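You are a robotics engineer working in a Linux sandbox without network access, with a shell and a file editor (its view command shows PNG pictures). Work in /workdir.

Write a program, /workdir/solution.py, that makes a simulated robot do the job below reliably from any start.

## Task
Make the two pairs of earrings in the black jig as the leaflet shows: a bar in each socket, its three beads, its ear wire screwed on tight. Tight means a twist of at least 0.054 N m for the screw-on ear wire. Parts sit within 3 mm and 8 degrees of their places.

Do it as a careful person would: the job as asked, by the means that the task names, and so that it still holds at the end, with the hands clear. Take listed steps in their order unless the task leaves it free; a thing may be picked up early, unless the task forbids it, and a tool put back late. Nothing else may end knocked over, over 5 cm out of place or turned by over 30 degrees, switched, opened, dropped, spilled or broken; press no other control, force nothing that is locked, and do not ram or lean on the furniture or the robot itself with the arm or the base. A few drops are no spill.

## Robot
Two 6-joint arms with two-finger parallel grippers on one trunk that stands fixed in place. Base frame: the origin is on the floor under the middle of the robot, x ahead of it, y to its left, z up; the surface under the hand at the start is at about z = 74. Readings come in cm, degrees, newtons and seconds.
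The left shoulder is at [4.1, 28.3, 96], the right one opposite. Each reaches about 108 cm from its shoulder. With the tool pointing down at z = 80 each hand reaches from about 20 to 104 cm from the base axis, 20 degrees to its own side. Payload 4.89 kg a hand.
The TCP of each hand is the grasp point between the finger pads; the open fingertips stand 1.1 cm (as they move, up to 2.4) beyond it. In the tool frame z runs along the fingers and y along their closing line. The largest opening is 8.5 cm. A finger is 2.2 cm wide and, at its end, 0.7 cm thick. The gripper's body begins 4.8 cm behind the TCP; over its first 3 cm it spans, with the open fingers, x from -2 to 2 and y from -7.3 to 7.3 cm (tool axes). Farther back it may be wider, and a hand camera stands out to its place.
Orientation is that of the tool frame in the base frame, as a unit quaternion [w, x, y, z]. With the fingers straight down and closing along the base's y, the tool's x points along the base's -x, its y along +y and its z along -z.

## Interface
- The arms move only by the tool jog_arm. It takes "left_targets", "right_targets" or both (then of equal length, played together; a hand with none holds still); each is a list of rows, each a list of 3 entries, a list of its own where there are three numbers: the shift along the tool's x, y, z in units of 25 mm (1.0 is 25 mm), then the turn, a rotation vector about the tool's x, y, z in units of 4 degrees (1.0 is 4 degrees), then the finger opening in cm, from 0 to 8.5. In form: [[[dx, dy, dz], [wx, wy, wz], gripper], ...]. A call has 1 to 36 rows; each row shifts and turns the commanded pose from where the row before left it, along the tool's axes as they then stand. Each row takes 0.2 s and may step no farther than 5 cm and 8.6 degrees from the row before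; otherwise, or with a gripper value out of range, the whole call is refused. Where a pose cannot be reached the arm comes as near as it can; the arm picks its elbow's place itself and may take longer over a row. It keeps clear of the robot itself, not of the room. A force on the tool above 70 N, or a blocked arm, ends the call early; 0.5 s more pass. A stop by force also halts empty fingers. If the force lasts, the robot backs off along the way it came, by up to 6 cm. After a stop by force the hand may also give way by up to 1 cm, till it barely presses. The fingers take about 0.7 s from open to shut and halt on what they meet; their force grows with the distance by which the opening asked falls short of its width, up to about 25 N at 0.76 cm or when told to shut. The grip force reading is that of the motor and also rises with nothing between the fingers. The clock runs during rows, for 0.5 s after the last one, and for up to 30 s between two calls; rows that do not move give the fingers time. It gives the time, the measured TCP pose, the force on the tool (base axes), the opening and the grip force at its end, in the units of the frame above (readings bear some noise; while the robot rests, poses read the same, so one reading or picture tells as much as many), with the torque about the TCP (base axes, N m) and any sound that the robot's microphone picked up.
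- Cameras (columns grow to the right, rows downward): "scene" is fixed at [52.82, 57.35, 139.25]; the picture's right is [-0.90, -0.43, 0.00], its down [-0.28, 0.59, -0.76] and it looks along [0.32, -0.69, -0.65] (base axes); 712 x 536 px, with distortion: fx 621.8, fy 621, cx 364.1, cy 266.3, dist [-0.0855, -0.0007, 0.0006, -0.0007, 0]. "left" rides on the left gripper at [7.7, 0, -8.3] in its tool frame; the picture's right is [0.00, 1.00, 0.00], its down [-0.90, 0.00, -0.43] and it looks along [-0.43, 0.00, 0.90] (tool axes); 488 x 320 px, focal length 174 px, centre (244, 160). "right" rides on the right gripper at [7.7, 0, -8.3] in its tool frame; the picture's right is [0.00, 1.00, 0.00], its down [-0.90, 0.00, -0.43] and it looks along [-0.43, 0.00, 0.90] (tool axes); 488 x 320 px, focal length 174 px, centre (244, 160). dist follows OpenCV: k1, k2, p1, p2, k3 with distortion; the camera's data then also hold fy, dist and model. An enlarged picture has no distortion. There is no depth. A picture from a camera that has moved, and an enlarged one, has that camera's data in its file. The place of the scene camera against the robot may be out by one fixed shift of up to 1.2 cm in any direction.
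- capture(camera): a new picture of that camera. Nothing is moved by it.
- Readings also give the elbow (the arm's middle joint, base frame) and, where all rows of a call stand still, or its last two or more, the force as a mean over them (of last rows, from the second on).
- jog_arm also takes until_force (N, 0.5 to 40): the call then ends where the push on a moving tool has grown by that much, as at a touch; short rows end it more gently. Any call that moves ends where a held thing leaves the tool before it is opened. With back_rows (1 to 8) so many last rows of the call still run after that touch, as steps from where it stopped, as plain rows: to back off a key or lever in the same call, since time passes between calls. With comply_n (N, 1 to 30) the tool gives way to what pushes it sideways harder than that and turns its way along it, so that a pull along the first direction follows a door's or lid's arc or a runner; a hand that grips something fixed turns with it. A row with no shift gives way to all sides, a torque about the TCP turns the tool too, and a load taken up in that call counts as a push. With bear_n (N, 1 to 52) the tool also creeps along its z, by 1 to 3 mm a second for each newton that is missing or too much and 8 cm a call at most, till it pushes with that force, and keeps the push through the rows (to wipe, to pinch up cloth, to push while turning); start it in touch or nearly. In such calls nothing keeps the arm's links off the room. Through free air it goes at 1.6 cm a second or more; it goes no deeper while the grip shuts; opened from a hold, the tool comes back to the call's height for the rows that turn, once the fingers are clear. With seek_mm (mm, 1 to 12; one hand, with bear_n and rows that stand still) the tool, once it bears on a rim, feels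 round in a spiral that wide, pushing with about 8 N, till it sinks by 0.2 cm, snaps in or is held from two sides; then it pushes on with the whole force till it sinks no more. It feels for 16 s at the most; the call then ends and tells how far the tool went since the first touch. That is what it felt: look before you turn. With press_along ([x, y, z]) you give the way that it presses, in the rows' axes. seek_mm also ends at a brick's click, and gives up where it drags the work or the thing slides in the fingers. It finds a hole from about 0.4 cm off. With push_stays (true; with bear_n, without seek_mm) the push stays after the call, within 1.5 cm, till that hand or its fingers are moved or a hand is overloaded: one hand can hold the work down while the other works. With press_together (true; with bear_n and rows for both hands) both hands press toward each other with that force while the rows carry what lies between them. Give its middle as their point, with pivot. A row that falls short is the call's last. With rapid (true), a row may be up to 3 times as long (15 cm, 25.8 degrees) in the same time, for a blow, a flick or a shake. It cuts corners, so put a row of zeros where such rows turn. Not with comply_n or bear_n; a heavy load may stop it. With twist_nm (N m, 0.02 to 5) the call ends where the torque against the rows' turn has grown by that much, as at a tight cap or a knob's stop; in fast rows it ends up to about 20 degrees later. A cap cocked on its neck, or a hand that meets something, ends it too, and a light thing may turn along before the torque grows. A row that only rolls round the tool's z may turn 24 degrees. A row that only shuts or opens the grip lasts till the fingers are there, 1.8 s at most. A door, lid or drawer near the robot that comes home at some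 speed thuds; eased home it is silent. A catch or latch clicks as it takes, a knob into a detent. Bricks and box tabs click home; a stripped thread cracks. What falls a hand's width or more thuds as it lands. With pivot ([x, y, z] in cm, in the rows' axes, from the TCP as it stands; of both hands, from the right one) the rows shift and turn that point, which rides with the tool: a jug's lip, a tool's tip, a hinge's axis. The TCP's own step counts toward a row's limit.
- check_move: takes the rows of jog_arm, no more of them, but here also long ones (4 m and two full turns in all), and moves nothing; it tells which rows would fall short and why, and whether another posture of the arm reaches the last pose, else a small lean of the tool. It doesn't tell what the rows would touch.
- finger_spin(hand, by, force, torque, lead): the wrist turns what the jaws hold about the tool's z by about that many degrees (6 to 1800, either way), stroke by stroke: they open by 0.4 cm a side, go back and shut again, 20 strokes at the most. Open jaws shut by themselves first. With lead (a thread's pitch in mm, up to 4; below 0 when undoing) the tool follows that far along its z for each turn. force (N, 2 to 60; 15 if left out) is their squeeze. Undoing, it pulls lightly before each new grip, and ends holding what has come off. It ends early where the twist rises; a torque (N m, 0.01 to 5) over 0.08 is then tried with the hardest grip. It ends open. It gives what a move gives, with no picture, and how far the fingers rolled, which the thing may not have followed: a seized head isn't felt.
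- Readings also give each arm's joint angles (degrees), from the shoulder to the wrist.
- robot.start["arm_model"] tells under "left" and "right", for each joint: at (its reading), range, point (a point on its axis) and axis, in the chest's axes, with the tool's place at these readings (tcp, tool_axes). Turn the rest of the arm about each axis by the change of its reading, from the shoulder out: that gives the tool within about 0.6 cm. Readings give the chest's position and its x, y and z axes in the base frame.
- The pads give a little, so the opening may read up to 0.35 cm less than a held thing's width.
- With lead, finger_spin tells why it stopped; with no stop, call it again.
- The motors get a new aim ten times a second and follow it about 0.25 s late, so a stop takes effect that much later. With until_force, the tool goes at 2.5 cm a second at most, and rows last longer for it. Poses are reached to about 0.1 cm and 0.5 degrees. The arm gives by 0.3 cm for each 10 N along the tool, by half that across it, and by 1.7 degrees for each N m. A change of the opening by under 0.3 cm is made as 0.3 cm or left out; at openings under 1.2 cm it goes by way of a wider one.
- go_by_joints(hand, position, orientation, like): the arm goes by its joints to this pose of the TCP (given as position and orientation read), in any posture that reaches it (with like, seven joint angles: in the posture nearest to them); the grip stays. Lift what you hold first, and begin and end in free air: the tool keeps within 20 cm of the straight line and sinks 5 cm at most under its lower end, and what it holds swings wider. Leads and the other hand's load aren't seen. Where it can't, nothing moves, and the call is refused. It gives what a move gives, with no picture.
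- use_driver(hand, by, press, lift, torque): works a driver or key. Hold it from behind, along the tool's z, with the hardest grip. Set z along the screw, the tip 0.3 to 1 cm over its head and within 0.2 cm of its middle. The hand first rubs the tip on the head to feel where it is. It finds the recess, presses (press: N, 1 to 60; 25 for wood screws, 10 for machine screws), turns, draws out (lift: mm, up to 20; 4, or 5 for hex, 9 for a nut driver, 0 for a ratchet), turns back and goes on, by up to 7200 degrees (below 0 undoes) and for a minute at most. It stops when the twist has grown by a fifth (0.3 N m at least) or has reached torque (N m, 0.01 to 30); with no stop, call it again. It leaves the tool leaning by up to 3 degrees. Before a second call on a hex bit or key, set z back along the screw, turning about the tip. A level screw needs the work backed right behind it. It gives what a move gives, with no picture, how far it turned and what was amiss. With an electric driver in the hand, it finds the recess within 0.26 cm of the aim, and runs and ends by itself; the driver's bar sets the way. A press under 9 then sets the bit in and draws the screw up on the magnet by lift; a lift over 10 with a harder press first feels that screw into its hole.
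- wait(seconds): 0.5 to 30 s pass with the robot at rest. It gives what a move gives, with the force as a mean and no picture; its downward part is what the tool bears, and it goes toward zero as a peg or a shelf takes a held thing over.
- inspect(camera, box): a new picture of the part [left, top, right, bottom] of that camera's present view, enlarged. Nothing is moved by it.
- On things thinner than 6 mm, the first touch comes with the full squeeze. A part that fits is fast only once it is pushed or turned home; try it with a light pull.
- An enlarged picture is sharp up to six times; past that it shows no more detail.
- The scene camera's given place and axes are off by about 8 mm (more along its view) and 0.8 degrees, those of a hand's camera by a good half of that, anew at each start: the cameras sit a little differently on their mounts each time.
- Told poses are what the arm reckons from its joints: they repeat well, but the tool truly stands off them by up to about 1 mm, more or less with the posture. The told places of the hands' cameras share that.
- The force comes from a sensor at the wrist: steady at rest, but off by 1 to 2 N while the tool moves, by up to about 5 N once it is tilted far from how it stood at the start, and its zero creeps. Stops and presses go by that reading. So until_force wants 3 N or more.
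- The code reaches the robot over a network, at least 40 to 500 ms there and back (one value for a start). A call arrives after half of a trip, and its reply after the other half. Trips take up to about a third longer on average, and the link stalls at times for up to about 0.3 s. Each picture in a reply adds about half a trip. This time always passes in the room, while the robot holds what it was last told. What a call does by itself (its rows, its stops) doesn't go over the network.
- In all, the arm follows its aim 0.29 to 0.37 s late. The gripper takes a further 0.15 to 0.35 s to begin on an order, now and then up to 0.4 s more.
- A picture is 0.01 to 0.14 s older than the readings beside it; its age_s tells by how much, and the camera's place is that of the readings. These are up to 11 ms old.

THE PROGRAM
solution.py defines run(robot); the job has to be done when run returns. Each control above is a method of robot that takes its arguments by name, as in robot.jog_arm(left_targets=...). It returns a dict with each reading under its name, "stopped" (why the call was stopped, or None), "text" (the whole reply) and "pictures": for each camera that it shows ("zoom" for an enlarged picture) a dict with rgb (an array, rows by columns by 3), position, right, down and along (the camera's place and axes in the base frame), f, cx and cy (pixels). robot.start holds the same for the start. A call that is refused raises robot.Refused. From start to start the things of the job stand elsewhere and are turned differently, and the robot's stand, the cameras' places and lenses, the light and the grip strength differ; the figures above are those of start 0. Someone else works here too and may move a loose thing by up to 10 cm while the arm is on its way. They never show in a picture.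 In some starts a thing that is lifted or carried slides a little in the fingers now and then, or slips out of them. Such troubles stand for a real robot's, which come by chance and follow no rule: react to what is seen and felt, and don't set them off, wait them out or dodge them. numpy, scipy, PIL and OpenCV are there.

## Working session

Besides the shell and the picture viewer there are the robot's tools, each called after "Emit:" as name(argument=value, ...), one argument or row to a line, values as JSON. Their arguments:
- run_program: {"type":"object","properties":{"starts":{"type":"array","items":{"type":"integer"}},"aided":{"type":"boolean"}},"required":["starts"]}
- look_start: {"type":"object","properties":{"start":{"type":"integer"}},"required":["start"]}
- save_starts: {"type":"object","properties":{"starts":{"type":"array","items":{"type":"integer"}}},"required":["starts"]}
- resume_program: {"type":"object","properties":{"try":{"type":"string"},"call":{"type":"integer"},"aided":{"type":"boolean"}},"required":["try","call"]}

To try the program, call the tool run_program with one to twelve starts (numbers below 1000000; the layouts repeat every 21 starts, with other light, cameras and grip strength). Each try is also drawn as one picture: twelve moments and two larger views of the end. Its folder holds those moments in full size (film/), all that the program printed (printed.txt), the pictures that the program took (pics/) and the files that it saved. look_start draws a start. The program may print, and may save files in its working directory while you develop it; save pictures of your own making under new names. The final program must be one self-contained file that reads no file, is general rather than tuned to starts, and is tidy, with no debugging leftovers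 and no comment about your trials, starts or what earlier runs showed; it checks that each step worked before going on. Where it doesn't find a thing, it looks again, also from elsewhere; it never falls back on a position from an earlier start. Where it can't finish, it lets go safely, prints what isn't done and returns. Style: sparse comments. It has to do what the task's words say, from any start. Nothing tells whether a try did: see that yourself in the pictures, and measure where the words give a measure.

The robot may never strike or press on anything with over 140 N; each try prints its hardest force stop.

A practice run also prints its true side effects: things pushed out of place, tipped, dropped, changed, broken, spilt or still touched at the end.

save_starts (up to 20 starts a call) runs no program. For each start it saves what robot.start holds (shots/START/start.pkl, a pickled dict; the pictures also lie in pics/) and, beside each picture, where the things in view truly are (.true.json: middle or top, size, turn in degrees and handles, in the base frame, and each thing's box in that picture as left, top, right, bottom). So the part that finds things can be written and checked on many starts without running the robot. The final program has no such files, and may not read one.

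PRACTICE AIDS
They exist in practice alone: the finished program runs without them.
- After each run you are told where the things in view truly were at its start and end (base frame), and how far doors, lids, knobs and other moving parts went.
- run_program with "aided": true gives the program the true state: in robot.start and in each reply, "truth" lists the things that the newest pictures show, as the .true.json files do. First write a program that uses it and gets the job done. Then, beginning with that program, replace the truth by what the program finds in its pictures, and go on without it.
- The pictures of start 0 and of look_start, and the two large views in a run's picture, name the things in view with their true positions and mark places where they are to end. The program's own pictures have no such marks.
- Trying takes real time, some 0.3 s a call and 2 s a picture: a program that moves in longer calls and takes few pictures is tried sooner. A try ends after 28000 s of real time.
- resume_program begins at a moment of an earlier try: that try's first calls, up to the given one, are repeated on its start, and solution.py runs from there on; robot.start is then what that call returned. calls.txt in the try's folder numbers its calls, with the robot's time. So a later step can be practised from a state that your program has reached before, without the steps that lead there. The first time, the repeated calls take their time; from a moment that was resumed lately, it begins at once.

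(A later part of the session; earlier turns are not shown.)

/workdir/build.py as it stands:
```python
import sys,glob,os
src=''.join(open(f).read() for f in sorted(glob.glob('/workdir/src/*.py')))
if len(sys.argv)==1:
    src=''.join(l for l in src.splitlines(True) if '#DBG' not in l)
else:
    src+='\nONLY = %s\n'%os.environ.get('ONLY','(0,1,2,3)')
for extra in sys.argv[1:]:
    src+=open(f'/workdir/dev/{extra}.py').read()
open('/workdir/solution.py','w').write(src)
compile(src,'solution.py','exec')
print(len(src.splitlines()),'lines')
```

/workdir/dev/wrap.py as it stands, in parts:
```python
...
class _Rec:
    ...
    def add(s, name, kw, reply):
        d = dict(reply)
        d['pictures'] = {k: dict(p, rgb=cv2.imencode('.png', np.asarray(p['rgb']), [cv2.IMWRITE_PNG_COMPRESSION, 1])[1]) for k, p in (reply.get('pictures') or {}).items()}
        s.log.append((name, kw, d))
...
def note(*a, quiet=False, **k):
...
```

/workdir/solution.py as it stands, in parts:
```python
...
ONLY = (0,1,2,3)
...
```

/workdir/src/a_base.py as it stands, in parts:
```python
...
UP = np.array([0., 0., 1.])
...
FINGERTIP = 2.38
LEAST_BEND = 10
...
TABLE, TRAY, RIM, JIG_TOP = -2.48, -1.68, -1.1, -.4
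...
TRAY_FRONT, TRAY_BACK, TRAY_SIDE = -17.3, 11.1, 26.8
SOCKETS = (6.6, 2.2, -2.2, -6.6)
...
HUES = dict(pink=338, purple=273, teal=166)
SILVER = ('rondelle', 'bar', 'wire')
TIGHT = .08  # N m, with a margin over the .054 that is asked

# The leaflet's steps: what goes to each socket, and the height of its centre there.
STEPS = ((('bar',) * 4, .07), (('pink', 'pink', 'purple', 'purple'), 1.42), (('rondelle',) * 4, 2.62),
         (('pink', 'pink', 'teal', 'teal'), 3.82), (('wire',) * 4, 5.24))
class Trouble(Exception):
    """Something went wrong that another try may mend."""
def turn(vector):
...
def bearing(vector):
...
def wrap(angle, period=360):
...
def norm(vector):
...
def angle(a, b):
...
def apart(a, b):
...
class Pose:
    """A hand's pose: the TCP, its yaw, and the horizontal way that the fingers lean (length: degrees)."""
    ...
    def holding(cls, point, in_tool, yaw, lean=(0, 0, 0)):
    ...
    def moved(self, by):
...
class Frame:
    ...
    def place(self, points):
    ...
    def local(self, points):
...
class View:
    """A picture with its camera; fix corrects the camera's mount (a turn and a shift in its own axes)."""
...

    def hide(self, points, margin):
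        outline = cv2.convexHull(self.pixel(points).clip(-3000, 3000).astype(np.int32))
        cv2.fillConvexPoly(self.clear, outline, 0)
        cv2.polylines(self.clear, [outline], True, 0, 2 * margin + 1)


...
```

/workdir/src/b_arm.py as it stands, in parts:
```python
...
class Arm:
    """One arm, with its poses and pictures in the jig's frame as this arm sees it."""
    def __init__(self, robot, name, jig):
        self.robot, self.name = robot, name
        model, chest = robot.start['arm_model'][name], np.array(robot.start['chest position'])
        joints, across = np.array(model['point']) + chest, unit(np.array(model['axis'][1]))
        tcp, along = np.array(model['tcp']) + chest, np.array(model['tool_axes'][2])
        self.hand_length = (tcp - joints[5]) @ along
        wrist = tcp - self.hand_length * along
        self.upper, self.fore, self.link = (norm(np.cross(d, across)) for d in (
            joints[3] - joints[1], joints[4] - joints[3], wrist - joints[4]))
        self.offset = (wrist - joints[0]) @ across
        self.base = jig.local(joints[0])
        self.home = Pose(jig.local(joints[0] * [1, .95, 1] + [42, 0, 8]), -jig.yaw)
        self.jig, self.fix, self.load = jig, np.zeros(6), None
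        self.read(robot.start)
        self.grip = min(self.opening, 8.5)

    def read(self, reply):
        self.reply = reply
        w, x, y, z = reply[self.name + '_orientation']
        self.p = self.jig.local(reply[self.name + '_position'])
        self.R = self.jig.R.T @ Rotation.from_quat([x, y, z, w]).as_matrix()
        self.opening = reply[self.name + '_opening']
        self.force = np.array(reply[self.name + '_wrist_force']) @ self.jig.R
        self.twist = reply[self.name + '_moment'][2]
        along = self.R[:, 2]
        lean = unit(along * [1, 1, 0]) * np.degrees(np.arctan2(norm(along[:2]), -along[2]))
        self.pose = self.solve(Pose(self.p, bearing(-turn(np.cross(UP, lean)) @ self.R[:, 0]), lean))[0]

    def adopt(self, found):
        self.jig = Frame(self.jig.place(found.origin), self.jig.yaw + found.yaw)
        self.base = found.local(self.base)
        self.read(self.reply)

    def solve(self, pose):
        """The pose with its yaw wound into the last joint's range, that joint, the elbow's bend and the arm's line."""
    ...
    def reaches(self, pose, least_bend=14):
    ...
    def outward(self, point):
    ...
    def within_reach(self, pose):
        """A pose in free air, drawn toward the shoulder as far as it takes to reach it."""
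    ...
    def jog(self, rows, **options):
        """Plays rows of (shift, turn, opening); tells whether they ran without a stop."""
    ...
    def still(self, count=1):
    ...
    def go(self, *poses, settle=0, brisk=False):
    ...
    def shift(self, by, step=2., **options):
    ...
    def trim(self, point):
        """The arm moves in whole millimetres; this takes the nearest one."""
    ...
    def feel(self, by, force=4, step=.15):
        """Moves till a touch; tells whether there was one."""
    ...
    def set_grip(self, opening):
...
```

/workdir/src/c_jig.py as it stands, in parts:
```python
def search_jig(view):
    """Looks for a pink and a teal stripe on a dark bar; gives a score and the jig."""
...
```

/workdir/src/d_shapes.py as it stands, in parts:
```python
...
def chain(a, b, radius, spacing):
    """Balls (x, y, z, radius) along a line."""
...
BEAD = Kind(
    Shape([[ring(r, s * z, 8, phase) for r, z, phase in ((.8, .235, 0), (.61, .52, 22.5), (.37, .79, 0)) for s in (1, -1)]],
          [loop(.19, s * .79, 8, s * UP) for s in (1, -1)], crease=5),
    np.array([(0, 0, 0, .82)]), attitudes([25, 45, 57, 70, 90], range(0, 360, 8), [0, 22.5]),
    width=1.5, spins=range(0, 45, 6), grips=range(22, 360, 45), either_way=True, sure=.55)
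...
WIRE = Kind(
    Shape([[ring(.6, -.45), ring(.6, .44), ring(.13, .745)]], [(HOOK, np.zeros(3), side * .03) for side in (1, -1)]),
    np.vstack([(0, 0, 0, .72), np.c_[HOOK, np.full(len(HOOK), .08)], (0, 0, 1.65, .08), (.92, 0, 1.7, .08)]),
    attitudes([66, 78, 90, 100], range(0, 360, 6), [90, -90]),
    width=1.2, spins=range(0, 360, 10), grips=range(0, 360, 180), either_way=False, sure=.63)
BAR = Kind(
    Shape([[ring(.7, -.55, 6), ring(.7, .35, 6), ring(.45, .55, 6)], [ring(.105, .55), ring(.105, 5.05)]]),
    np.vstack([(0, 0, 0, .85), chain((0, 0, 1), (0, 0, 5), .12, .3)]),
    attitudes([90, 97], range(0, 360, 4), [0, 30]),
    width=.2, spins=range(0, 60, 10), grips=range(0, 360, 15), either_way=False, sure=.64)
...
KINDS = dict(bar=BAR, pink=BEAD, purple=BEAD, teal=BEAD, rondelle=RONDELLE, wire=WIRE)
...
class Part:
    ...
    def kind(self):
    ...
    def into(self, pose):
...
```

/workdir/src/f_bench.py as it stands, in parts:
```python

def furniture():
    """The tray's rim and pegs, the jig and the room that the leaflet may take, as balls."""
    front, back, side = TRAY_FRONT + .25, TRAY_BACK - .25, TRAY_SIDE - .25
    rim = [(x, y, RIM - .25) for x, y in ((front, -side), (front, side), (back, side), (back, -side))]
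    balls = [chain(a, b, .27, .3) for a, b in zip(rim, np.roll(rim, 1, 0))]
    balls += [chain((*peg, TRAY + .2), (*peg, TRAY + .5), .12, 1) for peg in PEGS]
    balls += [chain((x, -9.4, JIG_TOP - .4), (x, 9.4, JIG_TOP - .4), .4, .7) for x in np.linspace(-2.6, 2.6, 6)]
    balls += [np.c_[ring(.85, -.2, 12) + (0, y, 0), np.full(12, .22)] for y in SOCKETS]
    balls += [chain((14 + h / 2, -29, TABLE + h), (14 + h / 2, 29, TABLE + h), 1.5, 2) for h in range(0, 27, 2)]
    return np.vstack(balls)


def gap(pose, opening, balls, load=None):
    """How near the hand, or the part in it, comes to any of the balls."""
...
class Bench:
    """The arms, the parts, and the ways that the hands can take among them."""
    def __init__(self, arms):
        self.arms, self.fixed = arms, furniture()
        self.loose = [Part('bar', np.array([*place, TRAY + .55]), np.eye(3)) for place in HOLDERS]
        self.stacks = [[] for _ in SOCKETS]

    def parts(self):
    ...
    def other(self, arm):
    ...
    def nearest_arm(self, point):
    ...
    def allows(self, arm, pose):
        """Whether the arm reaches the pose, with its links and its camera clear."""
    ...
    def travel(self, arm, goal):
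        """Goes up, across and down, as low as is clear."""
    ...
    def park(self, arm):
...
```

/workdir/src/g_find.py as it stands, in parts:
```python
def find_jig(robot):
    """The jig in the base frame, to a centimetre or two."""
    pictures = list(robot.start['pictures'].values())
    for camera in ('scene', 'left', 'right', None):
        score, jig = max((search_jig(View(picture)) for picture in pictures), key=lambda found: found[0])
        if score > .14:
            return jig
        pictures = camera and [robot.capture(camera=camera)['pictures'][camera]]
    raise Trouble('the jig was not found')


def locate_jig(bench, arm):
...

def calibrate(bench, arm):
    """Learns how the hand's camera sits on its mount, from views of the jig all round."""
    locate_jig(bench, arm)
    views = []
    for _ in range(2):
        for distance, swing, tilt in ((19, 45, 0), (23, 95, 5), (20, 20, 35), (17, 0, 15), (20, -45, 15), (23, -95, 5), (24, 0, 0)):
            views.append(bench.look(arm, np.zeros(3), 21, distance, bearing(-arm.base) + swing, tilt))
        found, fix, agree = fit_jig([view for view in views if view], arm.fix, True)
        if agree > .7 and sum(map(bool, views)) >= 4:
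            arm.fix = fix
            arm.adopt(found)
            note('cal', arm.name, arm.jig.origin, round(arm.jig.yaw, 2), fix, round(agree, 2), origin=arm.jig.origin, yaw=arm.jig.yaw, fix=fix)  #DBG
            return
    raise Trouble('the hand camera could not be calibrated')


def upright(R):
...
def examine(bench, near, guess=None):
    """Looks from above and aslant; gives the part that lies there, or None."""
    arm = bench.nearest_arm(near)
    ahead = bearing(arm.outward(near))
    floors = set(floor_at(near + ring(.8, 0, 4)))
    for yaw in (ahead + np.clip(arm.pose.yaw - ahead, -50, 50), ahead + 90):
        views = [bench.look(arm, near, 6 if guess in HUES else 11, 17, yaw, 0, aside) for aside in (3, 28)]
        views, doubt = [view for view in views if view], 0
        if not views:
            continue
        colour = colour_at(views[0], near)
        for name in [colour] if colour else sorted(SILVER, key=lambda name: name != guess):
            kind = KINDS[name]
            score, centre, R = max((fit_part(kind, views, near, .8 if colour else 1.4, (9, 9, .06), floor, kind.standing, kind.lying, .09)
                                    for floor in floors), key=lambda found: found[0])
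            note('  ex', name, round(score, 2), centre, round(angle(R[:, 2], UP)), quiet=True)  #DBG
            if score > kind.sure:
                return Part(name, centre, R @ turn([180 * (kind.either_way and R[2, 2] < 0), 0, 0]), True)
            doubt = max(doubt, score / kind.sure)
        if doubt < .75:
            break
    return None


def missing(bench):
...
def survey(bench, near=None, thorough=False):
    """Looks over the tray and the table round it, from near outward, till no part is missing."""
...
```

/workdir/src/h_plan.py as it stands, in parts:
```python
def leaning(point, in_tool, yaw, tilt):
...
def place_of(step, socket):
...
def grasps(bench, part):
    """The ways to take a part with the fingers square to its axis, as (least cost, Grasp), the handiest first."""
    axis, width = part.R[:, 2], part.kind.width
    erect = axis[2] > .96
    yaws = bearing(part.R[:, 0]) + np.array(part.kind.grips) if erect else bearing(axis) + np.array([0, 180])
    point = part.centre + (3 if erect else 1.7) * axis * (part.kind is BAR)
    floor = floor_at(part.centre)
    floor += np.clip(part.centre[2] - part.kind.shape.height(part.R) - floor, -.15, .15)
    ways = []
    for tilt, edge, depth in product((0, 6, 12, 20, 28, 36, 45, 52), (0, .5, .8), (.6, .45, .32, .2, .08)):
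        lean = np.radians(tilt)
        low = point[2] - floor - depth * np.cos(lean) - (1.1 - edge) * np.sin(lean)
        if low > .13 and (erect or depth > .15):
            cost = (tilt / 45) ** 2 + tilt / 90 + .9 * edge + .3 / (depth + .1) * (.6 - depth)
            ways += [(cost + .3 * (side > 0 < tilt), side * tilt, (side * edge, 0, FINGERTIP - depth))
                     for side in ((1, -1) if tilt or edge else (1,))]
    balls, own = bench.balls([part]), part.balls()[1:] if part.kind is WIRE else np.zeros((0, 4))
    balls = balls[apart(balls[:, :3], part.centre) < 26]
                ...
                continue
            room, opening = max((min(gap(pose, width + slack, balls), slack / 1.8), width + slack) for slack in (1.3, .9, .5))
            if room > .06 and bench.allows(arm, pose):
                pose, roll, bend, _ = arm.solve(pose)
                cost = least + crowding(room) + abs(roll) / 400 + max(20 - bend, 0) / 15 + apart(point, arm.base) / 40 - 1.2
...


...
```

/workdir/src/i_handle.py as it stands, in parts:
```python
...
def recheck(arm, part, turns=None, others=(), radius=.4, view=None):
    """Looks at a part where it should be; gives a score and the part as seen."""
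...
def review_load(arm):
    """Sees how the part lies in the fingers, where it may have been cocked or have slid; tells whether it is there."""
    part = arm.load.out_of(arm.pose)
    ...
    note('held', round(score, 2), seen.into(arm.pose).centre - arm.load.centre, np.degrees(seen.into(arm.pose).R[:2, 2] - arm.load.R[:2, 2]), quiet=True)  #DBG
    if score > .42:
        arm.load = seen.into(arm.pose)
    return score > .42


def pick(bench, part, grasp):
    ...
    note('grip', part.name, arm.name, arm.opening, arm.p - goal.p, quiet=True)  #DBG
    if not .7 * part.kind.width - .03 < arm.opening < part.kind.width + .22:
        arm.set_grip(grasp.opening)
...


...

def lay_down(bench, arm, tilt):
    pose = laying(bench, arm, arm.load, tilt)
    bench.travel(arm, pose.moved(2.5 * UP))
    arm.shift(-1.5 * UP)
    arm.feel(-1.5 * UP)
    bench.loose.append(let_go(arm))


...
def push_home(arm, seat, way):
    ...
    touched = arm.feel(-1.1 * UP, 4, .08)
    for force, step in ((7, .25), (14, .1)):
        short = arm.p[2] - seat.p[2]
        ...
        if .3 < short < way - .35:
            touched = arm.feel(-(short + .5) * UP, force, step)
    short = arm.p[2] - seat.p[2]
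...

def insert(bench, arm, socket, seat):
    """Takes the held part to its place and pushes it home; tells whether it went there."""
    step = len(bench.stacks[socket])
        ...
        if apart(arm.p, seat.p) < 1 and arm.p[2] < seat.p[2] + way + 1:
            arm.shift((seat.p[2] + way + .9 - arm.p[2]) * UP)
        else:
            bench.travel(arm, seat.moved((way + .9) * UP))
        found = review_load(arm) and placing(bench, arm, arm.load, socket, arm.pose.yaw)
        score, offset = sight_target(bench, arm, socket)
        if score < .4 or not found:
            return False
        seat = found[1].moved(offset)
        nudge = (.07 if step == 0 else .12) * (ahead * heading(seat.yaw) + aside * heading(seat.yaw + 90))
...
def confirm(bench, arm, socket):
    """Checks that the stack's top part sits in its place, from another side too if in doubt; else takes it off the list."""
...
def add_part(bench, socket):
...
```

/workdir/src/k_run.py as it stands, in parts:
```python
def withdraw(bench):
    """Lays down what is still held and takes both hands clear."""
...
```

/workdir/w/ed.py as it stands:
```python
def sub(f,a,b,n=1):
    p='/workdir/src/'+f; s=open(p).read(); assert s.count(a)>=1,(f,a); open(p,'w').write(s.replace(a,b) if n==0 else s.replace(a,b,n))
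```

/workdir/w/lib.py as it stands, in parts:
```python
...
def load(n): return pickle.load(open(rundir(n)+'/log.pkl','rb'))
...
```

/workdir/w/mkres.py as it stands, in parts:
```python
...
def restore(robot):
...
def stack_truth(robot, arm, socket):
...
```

```bash
cd /workdir; cat > src/j_screw.py <<'E'


def bracing(socket, yaw=0):
    return leaning((0, SOCKETS[socket], STEPS[1][1]), (.2, 0, 1.8), yaw, 57)


def turning(socket, yaw, lean):
    return Pose.holding((0, SOCKETS[socket], STEPS[4][1]), (0, 0, FINGERTIP - .5), yaw, lean)


def roles(bench, socket):
    """The arm that turns the ear wire, the lean that it needs to reach it, and the arm that holds the bar."""
    options = []
    for arm, lean in product(bench.arms, np.arange(0, 6, .5)):
        pose = turning(socket, bearing(-arm.base), lean * arm.outward(place_of(4, socket)))
        if arm.reaches(pose, LEAST_BEND) and bench.allows(bench.other(arm), bracing(socket)):
            options.append((lean - min(arm.solve(pose)[2], 40) / 100 + (arm.base[0] < bench.other(arm).base[0] - 30), arm, pose.lean))
    if not options:
        raise LookupError('the arms do not reach the earring')
    _, arm, lean = min(options, key=lambda option: option[0])
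    return arm, lean, bench.other(arm)


def brace(bench, arm, socket):
    """Takes the first bead by its flats, since the socket alone would let the earring spin."""
    pose, bead = bracing(socket), bench.stacks[socket][1]
    arm.grip = 3
    bench.travel(arm, pose.moved([-3.5, 0, 1]))
    score, seen = recheck(arm, bead, BEAD.standing)
    if score < .35:
        raise Trouble('the first bead is not in its place')
    pose = arm.solve(pose.moved((seen.centre - bead.centre) * [0, .5, 0]))[0]
    arm.go(pose.moved([-1.5, 0, 0]), pose, settle=1)
    arm.trim(pose.p)
    arm.set_grip(0)
    note('brace', arm.name, arm.opening, arm.force, arm.squeeze, round(bearing(seen.R[:, 0])), quiet=True)  #DBG
    if not 1.3 < arm.opening < 1.7:
        raise Trouble('the fingers did not close on the first bead')


def take_cap(bench, arm, socket, lean):
    """Brings the open fingers down round the ear wire's cap, with room in the wrist for half a turn."""
    wire = bench.stacks[socket][-1]

    def pose():
        yaw = bearing(wire.R[:, 0])
        level, roll, _, _ = arm.solve(turning(socket, yaw, lean))
        return turning(socket, level.yaw - roll + np.clip(wrap(roll - 97, 180) + 97, 25, 169), lean)

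    arm.grip = 2.7
    bench.travel(arm, arm.within_reach(pose().moved(5 * UP)))
    score, seen = recheck(arm, wire, WIRE.standing)
    if score < .42:
        raise Trouble('the ear wire is not on its bar')
    wire.R = upright(seen.R)
    goal = pose()
    arm.go(arm.within_reach(goal.moved(3.4 * UP)), goal.moved(1.2 * UP), settle=1)
    arm.trim(goal.p + 1.2 * UP)
    if arm.feel(-1.2 * UP, step=.3):
        raise Trouble('a finger met the ear wire')


def rolling(arm, by, rate):
    count = int(abs(by) / rate) + 1
    return [((0, 0, 0), (0, 0, by / count), arm.grip)] * count


def seated(arm, zero, twist):
    """Turns on in small steps; tells whether the ear wire stands up to that twist."""
    for _ in range(5):
        note('  twist', round(arm.twist - zero, 3), arm.opening, round(arm.pose.yaw), arm.reply['stopped'] and arm.reply['stopped'][:17], quiet=True)  #DBG
        if not arm.reply['stopped'] and arm.twist - zero > (twist if arm.opening < 1.3 else TIGHT):
            return True
        arm.jog(rolling(arm, 5.5, 3) + arm.still(2))
    return False


def screw(arm, quick_strokes):
    """Turns the ear wire in half turns, which keep its hook between the pads, till it is tight."""
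    for stroke in range(22):
        zero, end = arm.twist, arm.pose.yaw - 180
        arm.set_grip(0)
        if not 1 < arm.opening < 1.5:
            raise Trouble('the fingers are not on the cap')
        twist = np.clip(.006 * arm.squeeze, 1.5 * TIGHT, 3 * TIGHT)
        while arm.pose.yaw > end + 4:
            ran = arm.jog(rolling(arm, arm.pose.yaw - end, 21 if stroke < quick_strokes else 6) + arm.still(2), twist_nm=twist)
            note('  stroke', stroke, ran, round(arm.twist - zero, 3), round(zero, 2), arm.opening, arm.force, quiet=True)  #DBG
            if (not ran or arm.twist - zero > twist) and seated(arm, zero, twist):
                note('tight', stroke, round(end + 180 - arm.pose.yaw), round(arm.twist - zero, 3), arm.opening, 't', arm.reply['time_s'])  #DBG
                return
            if arm.opening > 1.5 or not arm.reaches(arm.pose, 0):
                raise Trouble('the cap slips in the fingers')
        arm.grip = 2.7
        if not arm.jog(arm.still() + rolling(arm, -180, 23) + arm.still(2)):
            raise Trouble('the hand was stopped while screwing')
    raise Trouble('the ear wire does not get tight')


def tighten(bench, socket, quick_strokes):
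    arm, lean, helper = roles(bench, socket)
    wire = bench.stacks[socket][-1]
    if norm(arm.p - arm.home.p) > 1 and arm.p[2] < 11:
        bench.park(arm)
    hook = None
    try:
        brace(bench, helper, socket)
        take_cap(bench, arm, socket, lean)
        hook = bearing(wire.R[:, 0]) - arm.pose.yaw
        screw(arm, quick_strokes)
    finally:
        if arm.p[2] < 9:
            arm.set_grip(2.7)
            arm.go(arm.within_reach(arm.pose.moved(6 * UP)))
        if hook is not None:
            wire.R = turn([0, 0, arm.pose.yaw + hook])
            # Screwing has dragged the bar to the end of its play in the socket.
            helper.go(helper.solve(bracing(socket, 7).moved(helper.p - bracing(socket).p))[0], settle=1)
        if apart(helper.p, wire.centre) < 3:
            helper.set_grip(3)
            helper.go(helper.pose.moved([-3.5, 0, 1]))
    return arm


def add_wire(bench, socket):
    for _ in range(4):
        fresh = len(bench.stacks[socket]) < len(STEPS)
        if fresh:
            add_part(bench, socket)
        try:
            if confirm(bench, tighten(bench, socket, 11 * fresh), socket):
                return
        except Trouble:
            note('TROUBLE tighten', socket, _tb.format_exc()[-120:])  #DBG
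            confirm(bench, bench.nearest_arm(np.zeros(3)), socket)
    raise LookupError('the ear wire could not be tightened')
E
python3 - <<'E'
exec(open('/workdir/w/ed.py').read())
sub('b_arm.py',"self.opening = reply[self.name + '_opening']","self.opening, self.squeeze = reply[self.name + '_opening'], reply[self.name + '_grip_force']")
sub('h_plan.py',"""            room, opening = max((min(gap(pose, width + slack, balls), slack / 1.8), width + slack) for slack in (1.3, .9, .5))
            if room""","""            room, opening = max((min(gap(pose, width + slack, balls), slack / 1.8), width + slack) for slack in (1.3, .9, .5))
            room = min(room, gap(pose, width, balls) + .03)
            if room""")
sub('i_handle.py',"touched = arm.feel(-(short + .5) * UP, force, step)","touched = arm.feel(-(short + .8) * UP, force, step)")
sub('i_handle.py',"((7, .25), (14, .1))","((6, .25), (14, .1))")
sub('i_handle.py',"if not .7 * part.kind.width - .03 < arm.opening < part.kind.width + .22:","if not .7 * part.kind.width - .03 < arm.opening < part.kind.width + .22 or apart(arm.p, goal.p) > .3:")
s=open('/workdir/dev/wrap.py').read()
s=s.replace("d = dict(reply)\n","d = dict(reply, real=_tm.time())\n")
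open('/workdir/dev/wrap.py','w').write(s)
E
grep -n "spot\|  ex \|survey" runs/028_start4/notes.txt | head -60 | cut -c1-120
```

```text
3:40   ex teal 0.31 [  1.32 -25.12  -0.92] 0
4:40 spot [  1.3 -25.1] None None
5:42 spot [ -1.8 -23.6] purple purple
6:44 spot [-18.8 -22.8] teal teal
7:46 spot [-13.   -2.3] pink pink
8:46 spot [-18.9 -13.5] pink pink
9:50   ex rondelle 0.69 [-19.09  -5.67  -2.04] 90
10:50   ex bar 0.56 [-17.91  -5.72  -2.15] 89
11:50   ex wire 0.64 [-18.8   -5.81  -1.89] 93
12:50 spot [-18.7  -5.7] None wire
13:54   ex rondelle 0.81 [-13.8  -11.04  -1.3 ] 0
14:54 spot [-14.4 -11. ] None rondelle
15:56 spot [-10.2 -14.9] purple purple
16:60   ex rondelle 0.78 [ -7.34 -10.97  -1.23] 0
17:60   ex bar 0.34 [ -7.46 -10.88  -1.32] 0
18:60   ex wire 0.45 [ -7.35 -10.98  -1.16] 0
19:64   ex rondelle 0.83 [ -7.3  -10.91  -1.29] 0
20:64 spot [ -6.8 -10.8] None rondelle
21:69   ex rondelle 0.62 [-10.7    1.14  -0.95] 42
22:69   ex bar 0.37 [-10.58   1.28  -1.1 ] 87
23:69   ex wire 0.78 [-10.53   1.18  -1.14] 89
24:69 spot [-10.7   0.9] None wire
25:74   ex rondelle 0.7 [ -2.45 -14.18  -1.19] 90
26:74   ex bar 0.29 [ -2.34 -14.03  -1.1 ] 0
27:74   ex wire 0.74 [ -2.23 -13.89  -1.13] 86
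28:74 spot [ -2.8 -13.7] None wire
29:85   ex rondelle 0.88 [-3.24 18.9  -1.3 ] 0
30:85 spot [-3.4 18.9] None rondelle
31:87 spot [-15.   11.8] pink pink
32:91   ex rondelle 0.88 [-13.63   5.77  -1.29] 0
33:91 spot [-14.3   6. ] None rondelle
34:93 spot [-12.1  28.2] pink pink
35:99   ex rondelle 0.73 [-0.1  26.76 -1.17] 89
36:99   ex bar 0.73 [-0.15 27.04 -0.92] 94
37:99 spot [-0.1 26. ] None bar
38:105   ex rondelle 0.74 [-0.35 26.72 -0.82] 87
39:105   ex bar 0.8 [-0.94 26.31 -0.83] 88
40:105 spot [ 0.1 25.3] None bar
41:105 survey missing ['teal', 'wire'] t 123.4
42:109   ex bar 0.84 [ 5.48 13.51 -1.16] 0
53:127   ex pink 0.77 [-15.02  11.76  -0.9 ] 0
78:163   ex pink 0.79 [-13.07  -2.33  -0.9 ] 0
192:371   ex wire 0.82 [-12.08  -3.09  -1.1 ] 87
200:389   ex wire 0.79 [-9.58 -2.92 -1.19] 84
208:407   ex wire 0.79 [-11.86  -2.79  -1.16] 90
216:425   ex wire 0.83 [-12.01  -3.13  -1.21] 86
224:443   ex wire 0.8 [-12.06  -3.09  -1.19] 86
232:462   ex wire 0.77 [-9.47  0.02 -1.16] 89
240:480   ex wire 0.8 [-9.52 -3.   -1.11] 89
```

```bash
cd /workdir; python3 w/pc.py 028_start4 4 .75 36 38 40 48 50 95 97 99 103 105 58 60
```

```text
(no output)
```

View /workdir/w/m1.png

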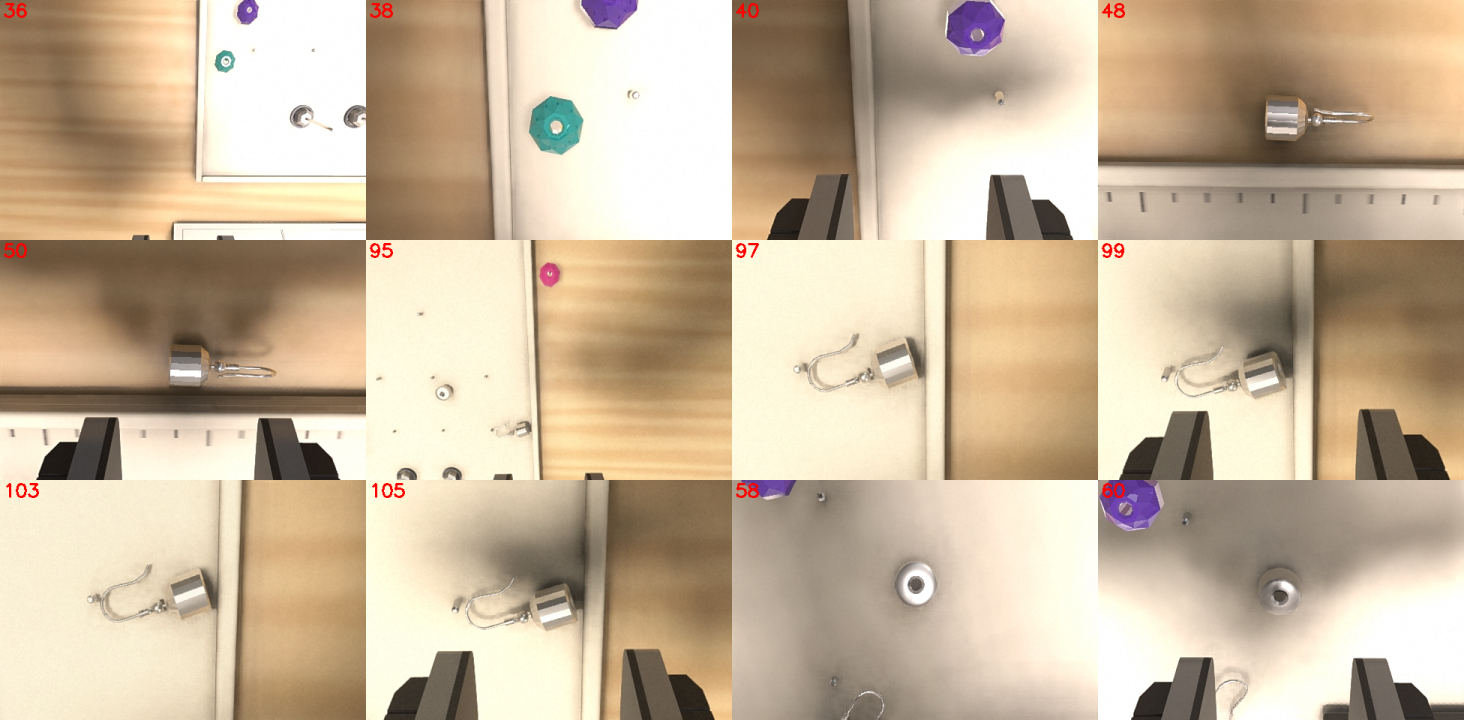

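```bash
cd /workdir; python3 - <<'E'
exec(open('/workdir/w/ed.py').read())
sub('a_base.py',"SILVER = ('rondelle', 'bar', 'wire')","SILVER = ('rondelle', 'wire', 'bar')")
sub('g_find.py',"""        for name in [colour] if colour else sorted(SILVER, key=lambda name: name != guess):
            kind = KINDS[name]
""","""        for name in [colour] if colour else sorted(SILVER, key=lambda name: name != guess):
            kind = KINDS[name]
            if kind is BAR:
                if name not in (guess, *missing(bench)):
                    continue
                for view, rim in product(views, rims()):
                    view.hide(rim[apart(rim, near) < 8], 8)
""")
sub('a_base.py',"""    def hide(self, points, margin):
        outline""","""    def hide(self, points, margin):
        if not len(points):
            return
        outline""")
sub('f_bench.py','''def furniture():
    """The tray's rim and pegs, the jig and the room that the leaflet may take, as balls."""
    front, back, side = TRAY_FRONT + .25, TRAY_BACK - .25, TRAY_SIDE - .25
    rim = [(x, y, RIM - .25) for x, y in ((front, -side), (front, side), (back, side), (back, -side))]
    balls = [chain(a, b, .27, .3) for a, b in zip(rim, np.roll(rim, 1, 0))]
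''','''def rims(inset, z):
    """Points along the tray's four sides."""
    front, back, side = TRAY_FRONT + inset, TRAY_BACK - inset, TRAY_SIDE - inset
    ends = [(front, -side, z), (front, side, z), (back, side, z), (back, -side, z)]
    return [np.linspace(a, b, 150) for a, b in zip(ends, np.roll(ends, 1, 0))]


def furniture():
    """The tray's rim and pegs, the jig and the room that the leaflet may take, as balls."""
    balls = [np.c_[rim, np.full(len(rim), .27)] for rim in rims(.25, RIM - .25)]
''')
sub('g_find.py',"""                for view, rim in product(views, rims()):
                    view.hide(rim[apart(rim, near) < 8], 8)
""","""                for view, rim in product(views, map(np.vstack, zip(rims(0, TABLE), rims(.25, RIM), rims(.6, TRAY)))):
                    view.hide(rim[apart(rim, near) < 8], 5)
""")
sub('g_find.py',"""    pictures = list(robot.start['pictures'].values())
    for camera in ('scene', 'left', 'right', None):
        score, jig = max((search_jig(View(picture)) for picture in pictures), key=lambda found: found[0])
        if score > .14:
            return jig
        pictures = camera and [robot.capture(camera=camera)['pictures'][camera]]
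""","""    for camera in ('scene', 'left', 'right', 'scene'):
        score, jig = search_jig(View(robot.capture(camera=camera)['pictures'][camera]))
        if score > .14:
            return jig
""")
sub('g_find.py',"""def calibrate(""",'''def relocate(bench):
    """Finds the jig anew, in case it was pushed."""
    for arm in bench.arms:
        bench.park(arm)
    jig = find_jig(arm.robot)
    for arm in bench.arms:
        found = Frame(arm.jig.local(jig.origin) * [1, 1, 0], wrap(jig.yaw - arm.jig.yaw))
        if norm(found.origin) > 3.5 or abs(found.yaw) > 9:
            arm.adopt(found)
    for arm in bench.arms:
        locate_jig(bench, arm)


def calibrate(''')
sub('b_arm.py',"""        self.base = found.local(self.base)
""","""        self.base, self.home = found.local(self.base), Pose(found.local(self.home.p), -self.jig.yaw)
""")
sub('i_handle.py','''    """Sees how the part lies in the fingers, where it may have been cocked or have slid; tells whether it is there."""''',
 '''    """Sees how the part lies in the fingers; tells whether it is there, and has not slid too far to be placed."""''')
sub('i_handle.py',"""    if score > .42:
        arm.load = seen.into(arm.pose)
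    return score > .42
""","""    if score > .42:
        arm.load = seen.into(arm.pose)
    return score > .42 and norm(seen.centre - part.centre) < .2 and angle(seen.R[:, 2], part.R[:, 2]) < 17
""")
sub('i_handle.py','''    """Takes the held part to its place and pushes it home; tells whether it went there."""''','''    """Takes the held part to its place and pushes it home; tells whether it went there."""''')
sub('i_handle.py',"""        if score < .4 or not found:
            return False
""","""        bench.in_doubt = score < .4
        if bench.in_doubt or not found:
            return False
""")
sub('i_handle.py',"""    arm.shift((seat.p[2] + way + .9 - arm.p[2]) * UP)
    return False
""","""    arm.shift((seat.p[2] + way + .9 - arm.p[2]) * UP)
    bench.in_doubt = True
    return False
""")
sub('i_handle.py',"""            lay_down(bench, arm, tilt)
        except Trouble:""","""            lay_down(bench, arm, tilt)
            if bench.in_doubt:
                relocate(bench)
                bench.in_doubt = False
                if bench.stacks[socket] and not confirm(bench, arm, socket):
                    return
        except Trouble:""")
sub('f_bench.py',"""        self.stacks = [[] for _ in SOCKETS]
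""","""        self.stacks, self.tight, self.in_doubt = [[] for _ in SOCKETS], set(), False
""")
s=open('/workdir/src/j_screw.py').read()
s=s[:s.index('def add_wire')]+'''def finish(bench, socket, quick_strokes):
    try:
        if confirm(bench, tighten(bench, socket, quick_strokes), socket):
            bench.tight.add(socket)
    except Trouble:
        note('TROUBLE tighten', socket, _tb.format_exc()[-120:])  #DBG
        relocate(bench)
        confirm(bench, bench.nearest_arm(np.zeros(3)), socket)
'''
open('/workdir/src/j_screw.py','w').write(s)
s=open('/workdir/src/k_run.py').read()
s=s[:s.index('def run')]+'''def assemble(bench):
    """Takes the leaflet's steps in order, going back where a part is found to have left its place."""
    for _ in range(32):
        unfinished = [socket for socket in range(len(SOCKETS)) if socket not in bench.tight]
        unfinished = [socket for socket in unfinished if socket in ONLY]  #DBG
        if not unfinished:
            return
        socket = min(unfinished, key=lambda socket: min(len(bench.stacks[socket]), len(STEPS) - 1))
        fresh = len(bench.stacks[socket]) < len(STEPS)
        if fresh:
            add_part(bench, socket)
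        if len(bench.stacks[socket]) == len(STEPS):
            finish(bench, socket, FREE_STROKES if fresh else 0)
    raise LookupError('too many tries failed')


def undone(bench):
    for socket in range(len(SOCKETS)):
        if not bench or socket not in bench.tight:
            parts = [names[socket] for names, _ in STEPS[len(bench.stacks[socket]) if bench else 0:]]
            yield f'earring {socket + 1}: ' + ', '.join(parts + ['tightening'])


def run(robot):
    bench = None
    try:
        jig = find_jig(robot)
        bench = Bench([Arm(robot, name, jig) for name in ('left', 'right')])
        for arm in bench.arms:
            calibrate(bench, arm)
        survey(bench)
        note('survey', 'missing', missing(bench), 't', bench.arms[0].reply['time_s'])  #DBG
        assemble(bench)
    except (Trouble, LookupError, robot.Refused) as trouble:
        note(_tb.format_exc()[-700:])  #DBG
        print(f'Stopped because {trouble}. Not done:', '; '.join(undone(bench)))
    if bench:
        withdraw(bench)
'''
open('/workdir/src/k_run.py','w').write(s)
sub('b_arm.py',"""        self.jig, self.fix, self.load = jig, np.zeros(6), None
        self.read(robot.start)
        self.grip = min(self.opening, 8.5)
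""","""        self.jig, self.fix, self.grip, self.load = jig, np.zeros(6), 3, None
        self.read(robot.start)
""")
sub('a_base.py',"TIGHT = .08  # N m, with a margin over the .054 that is asked","TIGHT = .08  # N m, with a margin over the .054 that is asked\nFREE_STROKES = 11  # half turns that an ear wire runs freely on its thread")
E
cat > w/t_jig2.py <<'E'
exec(open('/workdir/w/lib.py').read())
for s in range(21):
    st=pickle.load(open(f'/workdir/shots/{s}/start.pkl','rb'))
    print(s,[(k,round(float(f[0]),2),f[1] and f[1].origin[:2].round(1).tolist(),f[1] and f[1].yaw) for k in ('scene',) for f in [search_jig(View(st['pictures'][k]))]])
E
python3 w/t_jig2.py; python3 build.py wrap
```

```text
0 [('scene', 0.24, [83.0, -2.0], 0)]
1 [('scene', 0.24, [83.8, -1.0], 0)]
2 [('scene', 0.25, [83.8, 0.2], 0)]
3 [('scene', 0.23, [85.5, -4.8], 0)]
4 [('scene', 0.2, [82.2, 3.8], 0)]
5 [('scene', 0.24, [86.2, -11.2], 0)]
6 [('scene', 0.24, [83.0, 0.2], 0)]
7 [('scene', 0.25, [83.8, 1.0], 0)]
8 [('scene', 0.23, [82.2, -0.5], 0)]
9 [('scene', 0.24, [82.2, 1.5], 0)]
10 [('scene', 0.23, [90.8, -9.5], 0)]
11 [('scene', 0.24, [84.2, -5.5], 0)]
12 [('scene', 0.23, [76.2, 0.2], 90)]
13 [('scene', 0.24, [84.5, 1.5], 0)]
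14 [('scene', 0.21, [83.8, -1.0], 0)]
15 [('scene', 0.24, [85.2, -1.5], 0)]
16 [('scene', 0.23, [84.8, -1.0], 0)]
17 [('scene', 0.23, [83.8, 0.2], 0)]
18 [('scene', 0.22, [85.5, -6.0], 0)]
19 [('scene', 0.22, [83.5, -10.2], 0)]
20 [('scene', 0.23, [83.5, -1.2], 0)]
1417 lines
```

```bash
cd /workdir; cat > dev/exp.py <<'E'

def run(robot):
    bench = restore(robot); L, R = bench.arms; s = 1
    finish(bench, s, 11)
    print(bench.tight, stack_truth(robot, R, s))
    relocate(bench); print([(a.jig.origin, a.jig.yaw) for a in bench.arms])
    withdraw(bench)
E
python3 build.py state exp wrap
```

```text
1439 lines
```

Emit:
resume_program(
  try="runs/028_start0",
  call=228,
  aided=true,
)

```text
start 0: the program ran to its end; ended at 497 s after 67 calls; force stops 0; side effects: none; picture: runs/031_start0/film.png
truly, at the start (base frame, cm): earring bar middle [89.7, 13.3, 77.6], turned -90.0 degrees; chunky pink bicone middle [71.5, -14.4, 75.6], turned -132.0 degrees; silver rondelle middle [68.8, 4.6, 75.2], turned 131.0 degrees; chunky pink bicone middle [67.9, 8.2, 75.6], turned -91.0 degrees; earring bar middle [89.7, 17.9, 77.6], turned -90.0 degrees; chunky pink bicone middle [71.1, 22.3, 75.6], turned -90.0 degrees; silver rondelle middle [71.1, -9.6, 75.2], turned -53.0 degrees; chunky pink bicone middle [77.5, 25.6, 75.6], turned 67.0 degrees; earring bar middle [89.7, -13.7, 77.6], turned -90.0 degrees; chunky purple bicone middle [76.1, -18.1, 75.6], turned -170.0 degrees; silver rondelle middle [68.5, -3.5, 75.2], turned -107.0 degrees; chunky teal bicone middle [78.8, -18.6, 75.6], turned -8.0 degrees; earring bar middle [89.7, -18.3, 77.6], turned -90.0 degrees; chunky purple bicone middle [74.8, -24.0, 75.6], turned 104.0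 degrees; silver rondelle middle [77.0, -11.0, 75.2], turned 98.0 degrees; chunky teal bicone middle [78.5, -25.9, 75.6], turned 82.0 degrees
truly, at the end (base frame, cm): earring bar middle [84.2, 2.0, 78.8], turned -91.0 degrees; chunky pink bicone middle [71.5, -14.4, 75.6], turned -132.0 degrees; silver rondelle middle [84.2, 2.0, 79.1], turned 117.0 degrees; chunky pink bicone middle [84.2, 2.0, 77.9], turned -19.0 degrees; earring bar middle [89.7, 17.9, 77.6], turned -90.0 degrees; chunky pink bicone middle [71.1, 22.3, 75.6], turned -90.0 degrees; silver rondelle middle [71.1, -9.6, 75.2], turned -53.0 degrees; chunky pink bicone middle [84.2, 2.0, 80.3], turned 50.0 degrees; earring bar middle [89.7, -13.7, 77.6], turned -90.0 degrees; chunky purple bicone middle [76.1, -18.1, 75.6], turned -170.0 degrees; silver rondelle middle [68.5, -3.5, 75.2], turned -107.0 degrees; chunky teal bicone middle [78.8, -18.6, 75.6], turned -8.0 degrees; earring bar middle [89.7, -18.3, 77.6], turned -90.0 degrees; chunky purple bicone middle [74.8, -24.0, 75.6], turned 104.0 degrees; silver rondelle middle [77.0, -11.0, 75.2], turned 98.0 degrees; chunky teal bicone middle [78.5, -25.9, 75.6], turned 82.0 degrees
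51 tight 13 164 0.17 1.23 t 469.0
{1} bar 78.8 y-91 t0 | bico 77.9 y-19 t0 | rond 79.1 y117 t0 | bico 80.3 y50 t0
[(array([84.06, -0.22, 76.49]), np.float64(0.06423208264653445)), (array([84.19, -0.2 , 76.43]), np.float64(-0.044197544741504745))]
calls 68 real 369 cpu 3
```

```bash
cd /workdir; cut -c1-190 runs/031_start0/notes.txt; python3 - <<'E'
exec(open('/workdir/w/lib.py').read())
L=[l for l in load((31,0)) if l[0]!='tag']
print([(i,round(b[2]['real']-a[2]['real'],1),round(b[2].get('time_s',0)-a[2].get('time_s',0),1)) for i,(a,b) in enumerate(zip(L,L[1:]))])
E
```

```text
3   re pink 0.67 [-0.    0.04 -0.01] 0
5 brace right 1.48 [-1.6  1.7  0. ] 24.1 21
7   re wire 0.8 [-0.01  0.05  0.01] 0
11   stroke 0 True 0.01 0.0 1.2 [1.7 0.6 1.5]
14   stroke 1 True 0.03 -0.01 1.2 [0.1 0.3 0.7]
17   stroke 2 True 0.02 -0.02 1.16 [1.4 0.8 1.4]
20   stroke 3 True 0.01 -0.01 1.16 [0.5 0.7 0.7]
23   stroke 4 True 0.01 -0.01 1.16 [1.4 0.6 0.5]
26   stroke 5 True 0.02 -0.01 1.16 [1.2 1.  0.5]
29   stroke 6 True -0.01 0.0 1.2 [1.3 0.8 0.3]
32   stroke 7 True 0.03 -0.02 1.16 [0.8 0.8 0.8]
35   stroke 8 True 0.02 -0.02 1.16 [1.2 0.5 0.6]
38   stroke 9 True 0.0 -0.01 1.16 [1.5 0.6 0.9]
41   stroke 10 True 0.01 -0.01 1.2 [0.9 0.4 0.7]
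44   stroke 11 True 0.0 0.0 1.2 [ 0.6 -0.4  0.3]
47   stroke 12 True 0.03 -0.01 1.2 [0.8 0.4 0.4]
50   stroke 13 False 0.01 -0.01 1.2 [ 0.4 -0.  -0.1]
50   twist 0.01 1.2 -38 stopped in row 28
51   twist 0.17 1.23 -44 None
51 tight 13 164 0.17 1.23 t 469.0
57   re wire 0.78 [-0.07  0.04 -0.01] 0
[(0, 1.3, 1.3), (1, 1.2, 1.8), (2, 0.7, -332.9), (3, 1.4, 334.8), (4, 1.8, 1.4), (5, 6.6, 3.4), (6, 0.7, -339.6), (7, 2.3, 341.6), (8, 2.1, 1.7), (9, 2.5, 1.6), (10, 8.3, 3.0), (11, 6.0, 3.4), (12, 2.3, 1.4), (13, 7.8, 3.0), (14, 5.0, 3.4), (15, 2.3, 1.3), (16, 8.1, 3.0), (17, 4.8, 3.2), (18, 3.0, 1.4), (19, 8.5, 3.0), (20, 5.0, 3.4), (21, 2.3, 1.4), (22, 8.9, 2.9), (23, 5.3, 3.6), (24, 2.7, 1.6), (25, 8.5, 3.0), (26, 5.7, 3.4), (27, 2.1, 1.4), (28, 8.0, 3.0), (29, 5.1, 3.4), (30, 2.7, 1.5), (31, 9.7, 3.0), (32, 6.3, 3.4), (33, 2.6, 1.4), (34, 9.7, 3.0), (35, 5.7, 3.4), (36, 2.6, 1.4), (37, 9.1, 3.0), (38, 7.4, 3.5), (39, 3.1, 1.4), (40, 9.3, 3.0), (41, 7.9, 3.4), (42, 3.9, 1.4), (43, 25.9, 7.4), (44, 9.1, 3.4), (45, 3.2, 1.4), (46, 36.2, 9.8), (47, 8.5, 3.3), (48, 3.3, 1.4), (49, 36.8, 9.8), (50, 4.4, 1.6), (51, 3.4, 1.4), (52, 3.1, 1.2), (53, 3.0, 1.4), (54, 1.9, 1.4), (55, 0.9, 1.1), (56, 0.6, -475.5), (57, 0.6, 0), (58, 2.0, 479.2), (59, 2.5, 3.4), (60, 1.3, -482.6), (61, 3.9, 486.8), (62, 0.6, -486.8), (63, 2.5, 490.1), (64, 2.3, 3.1), (65, 0.6, -493.2), (66, 2.1, 496.7)]
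```

```bash
cd /workdir; python3 build.py wrap
```

```text
1417 lines
```

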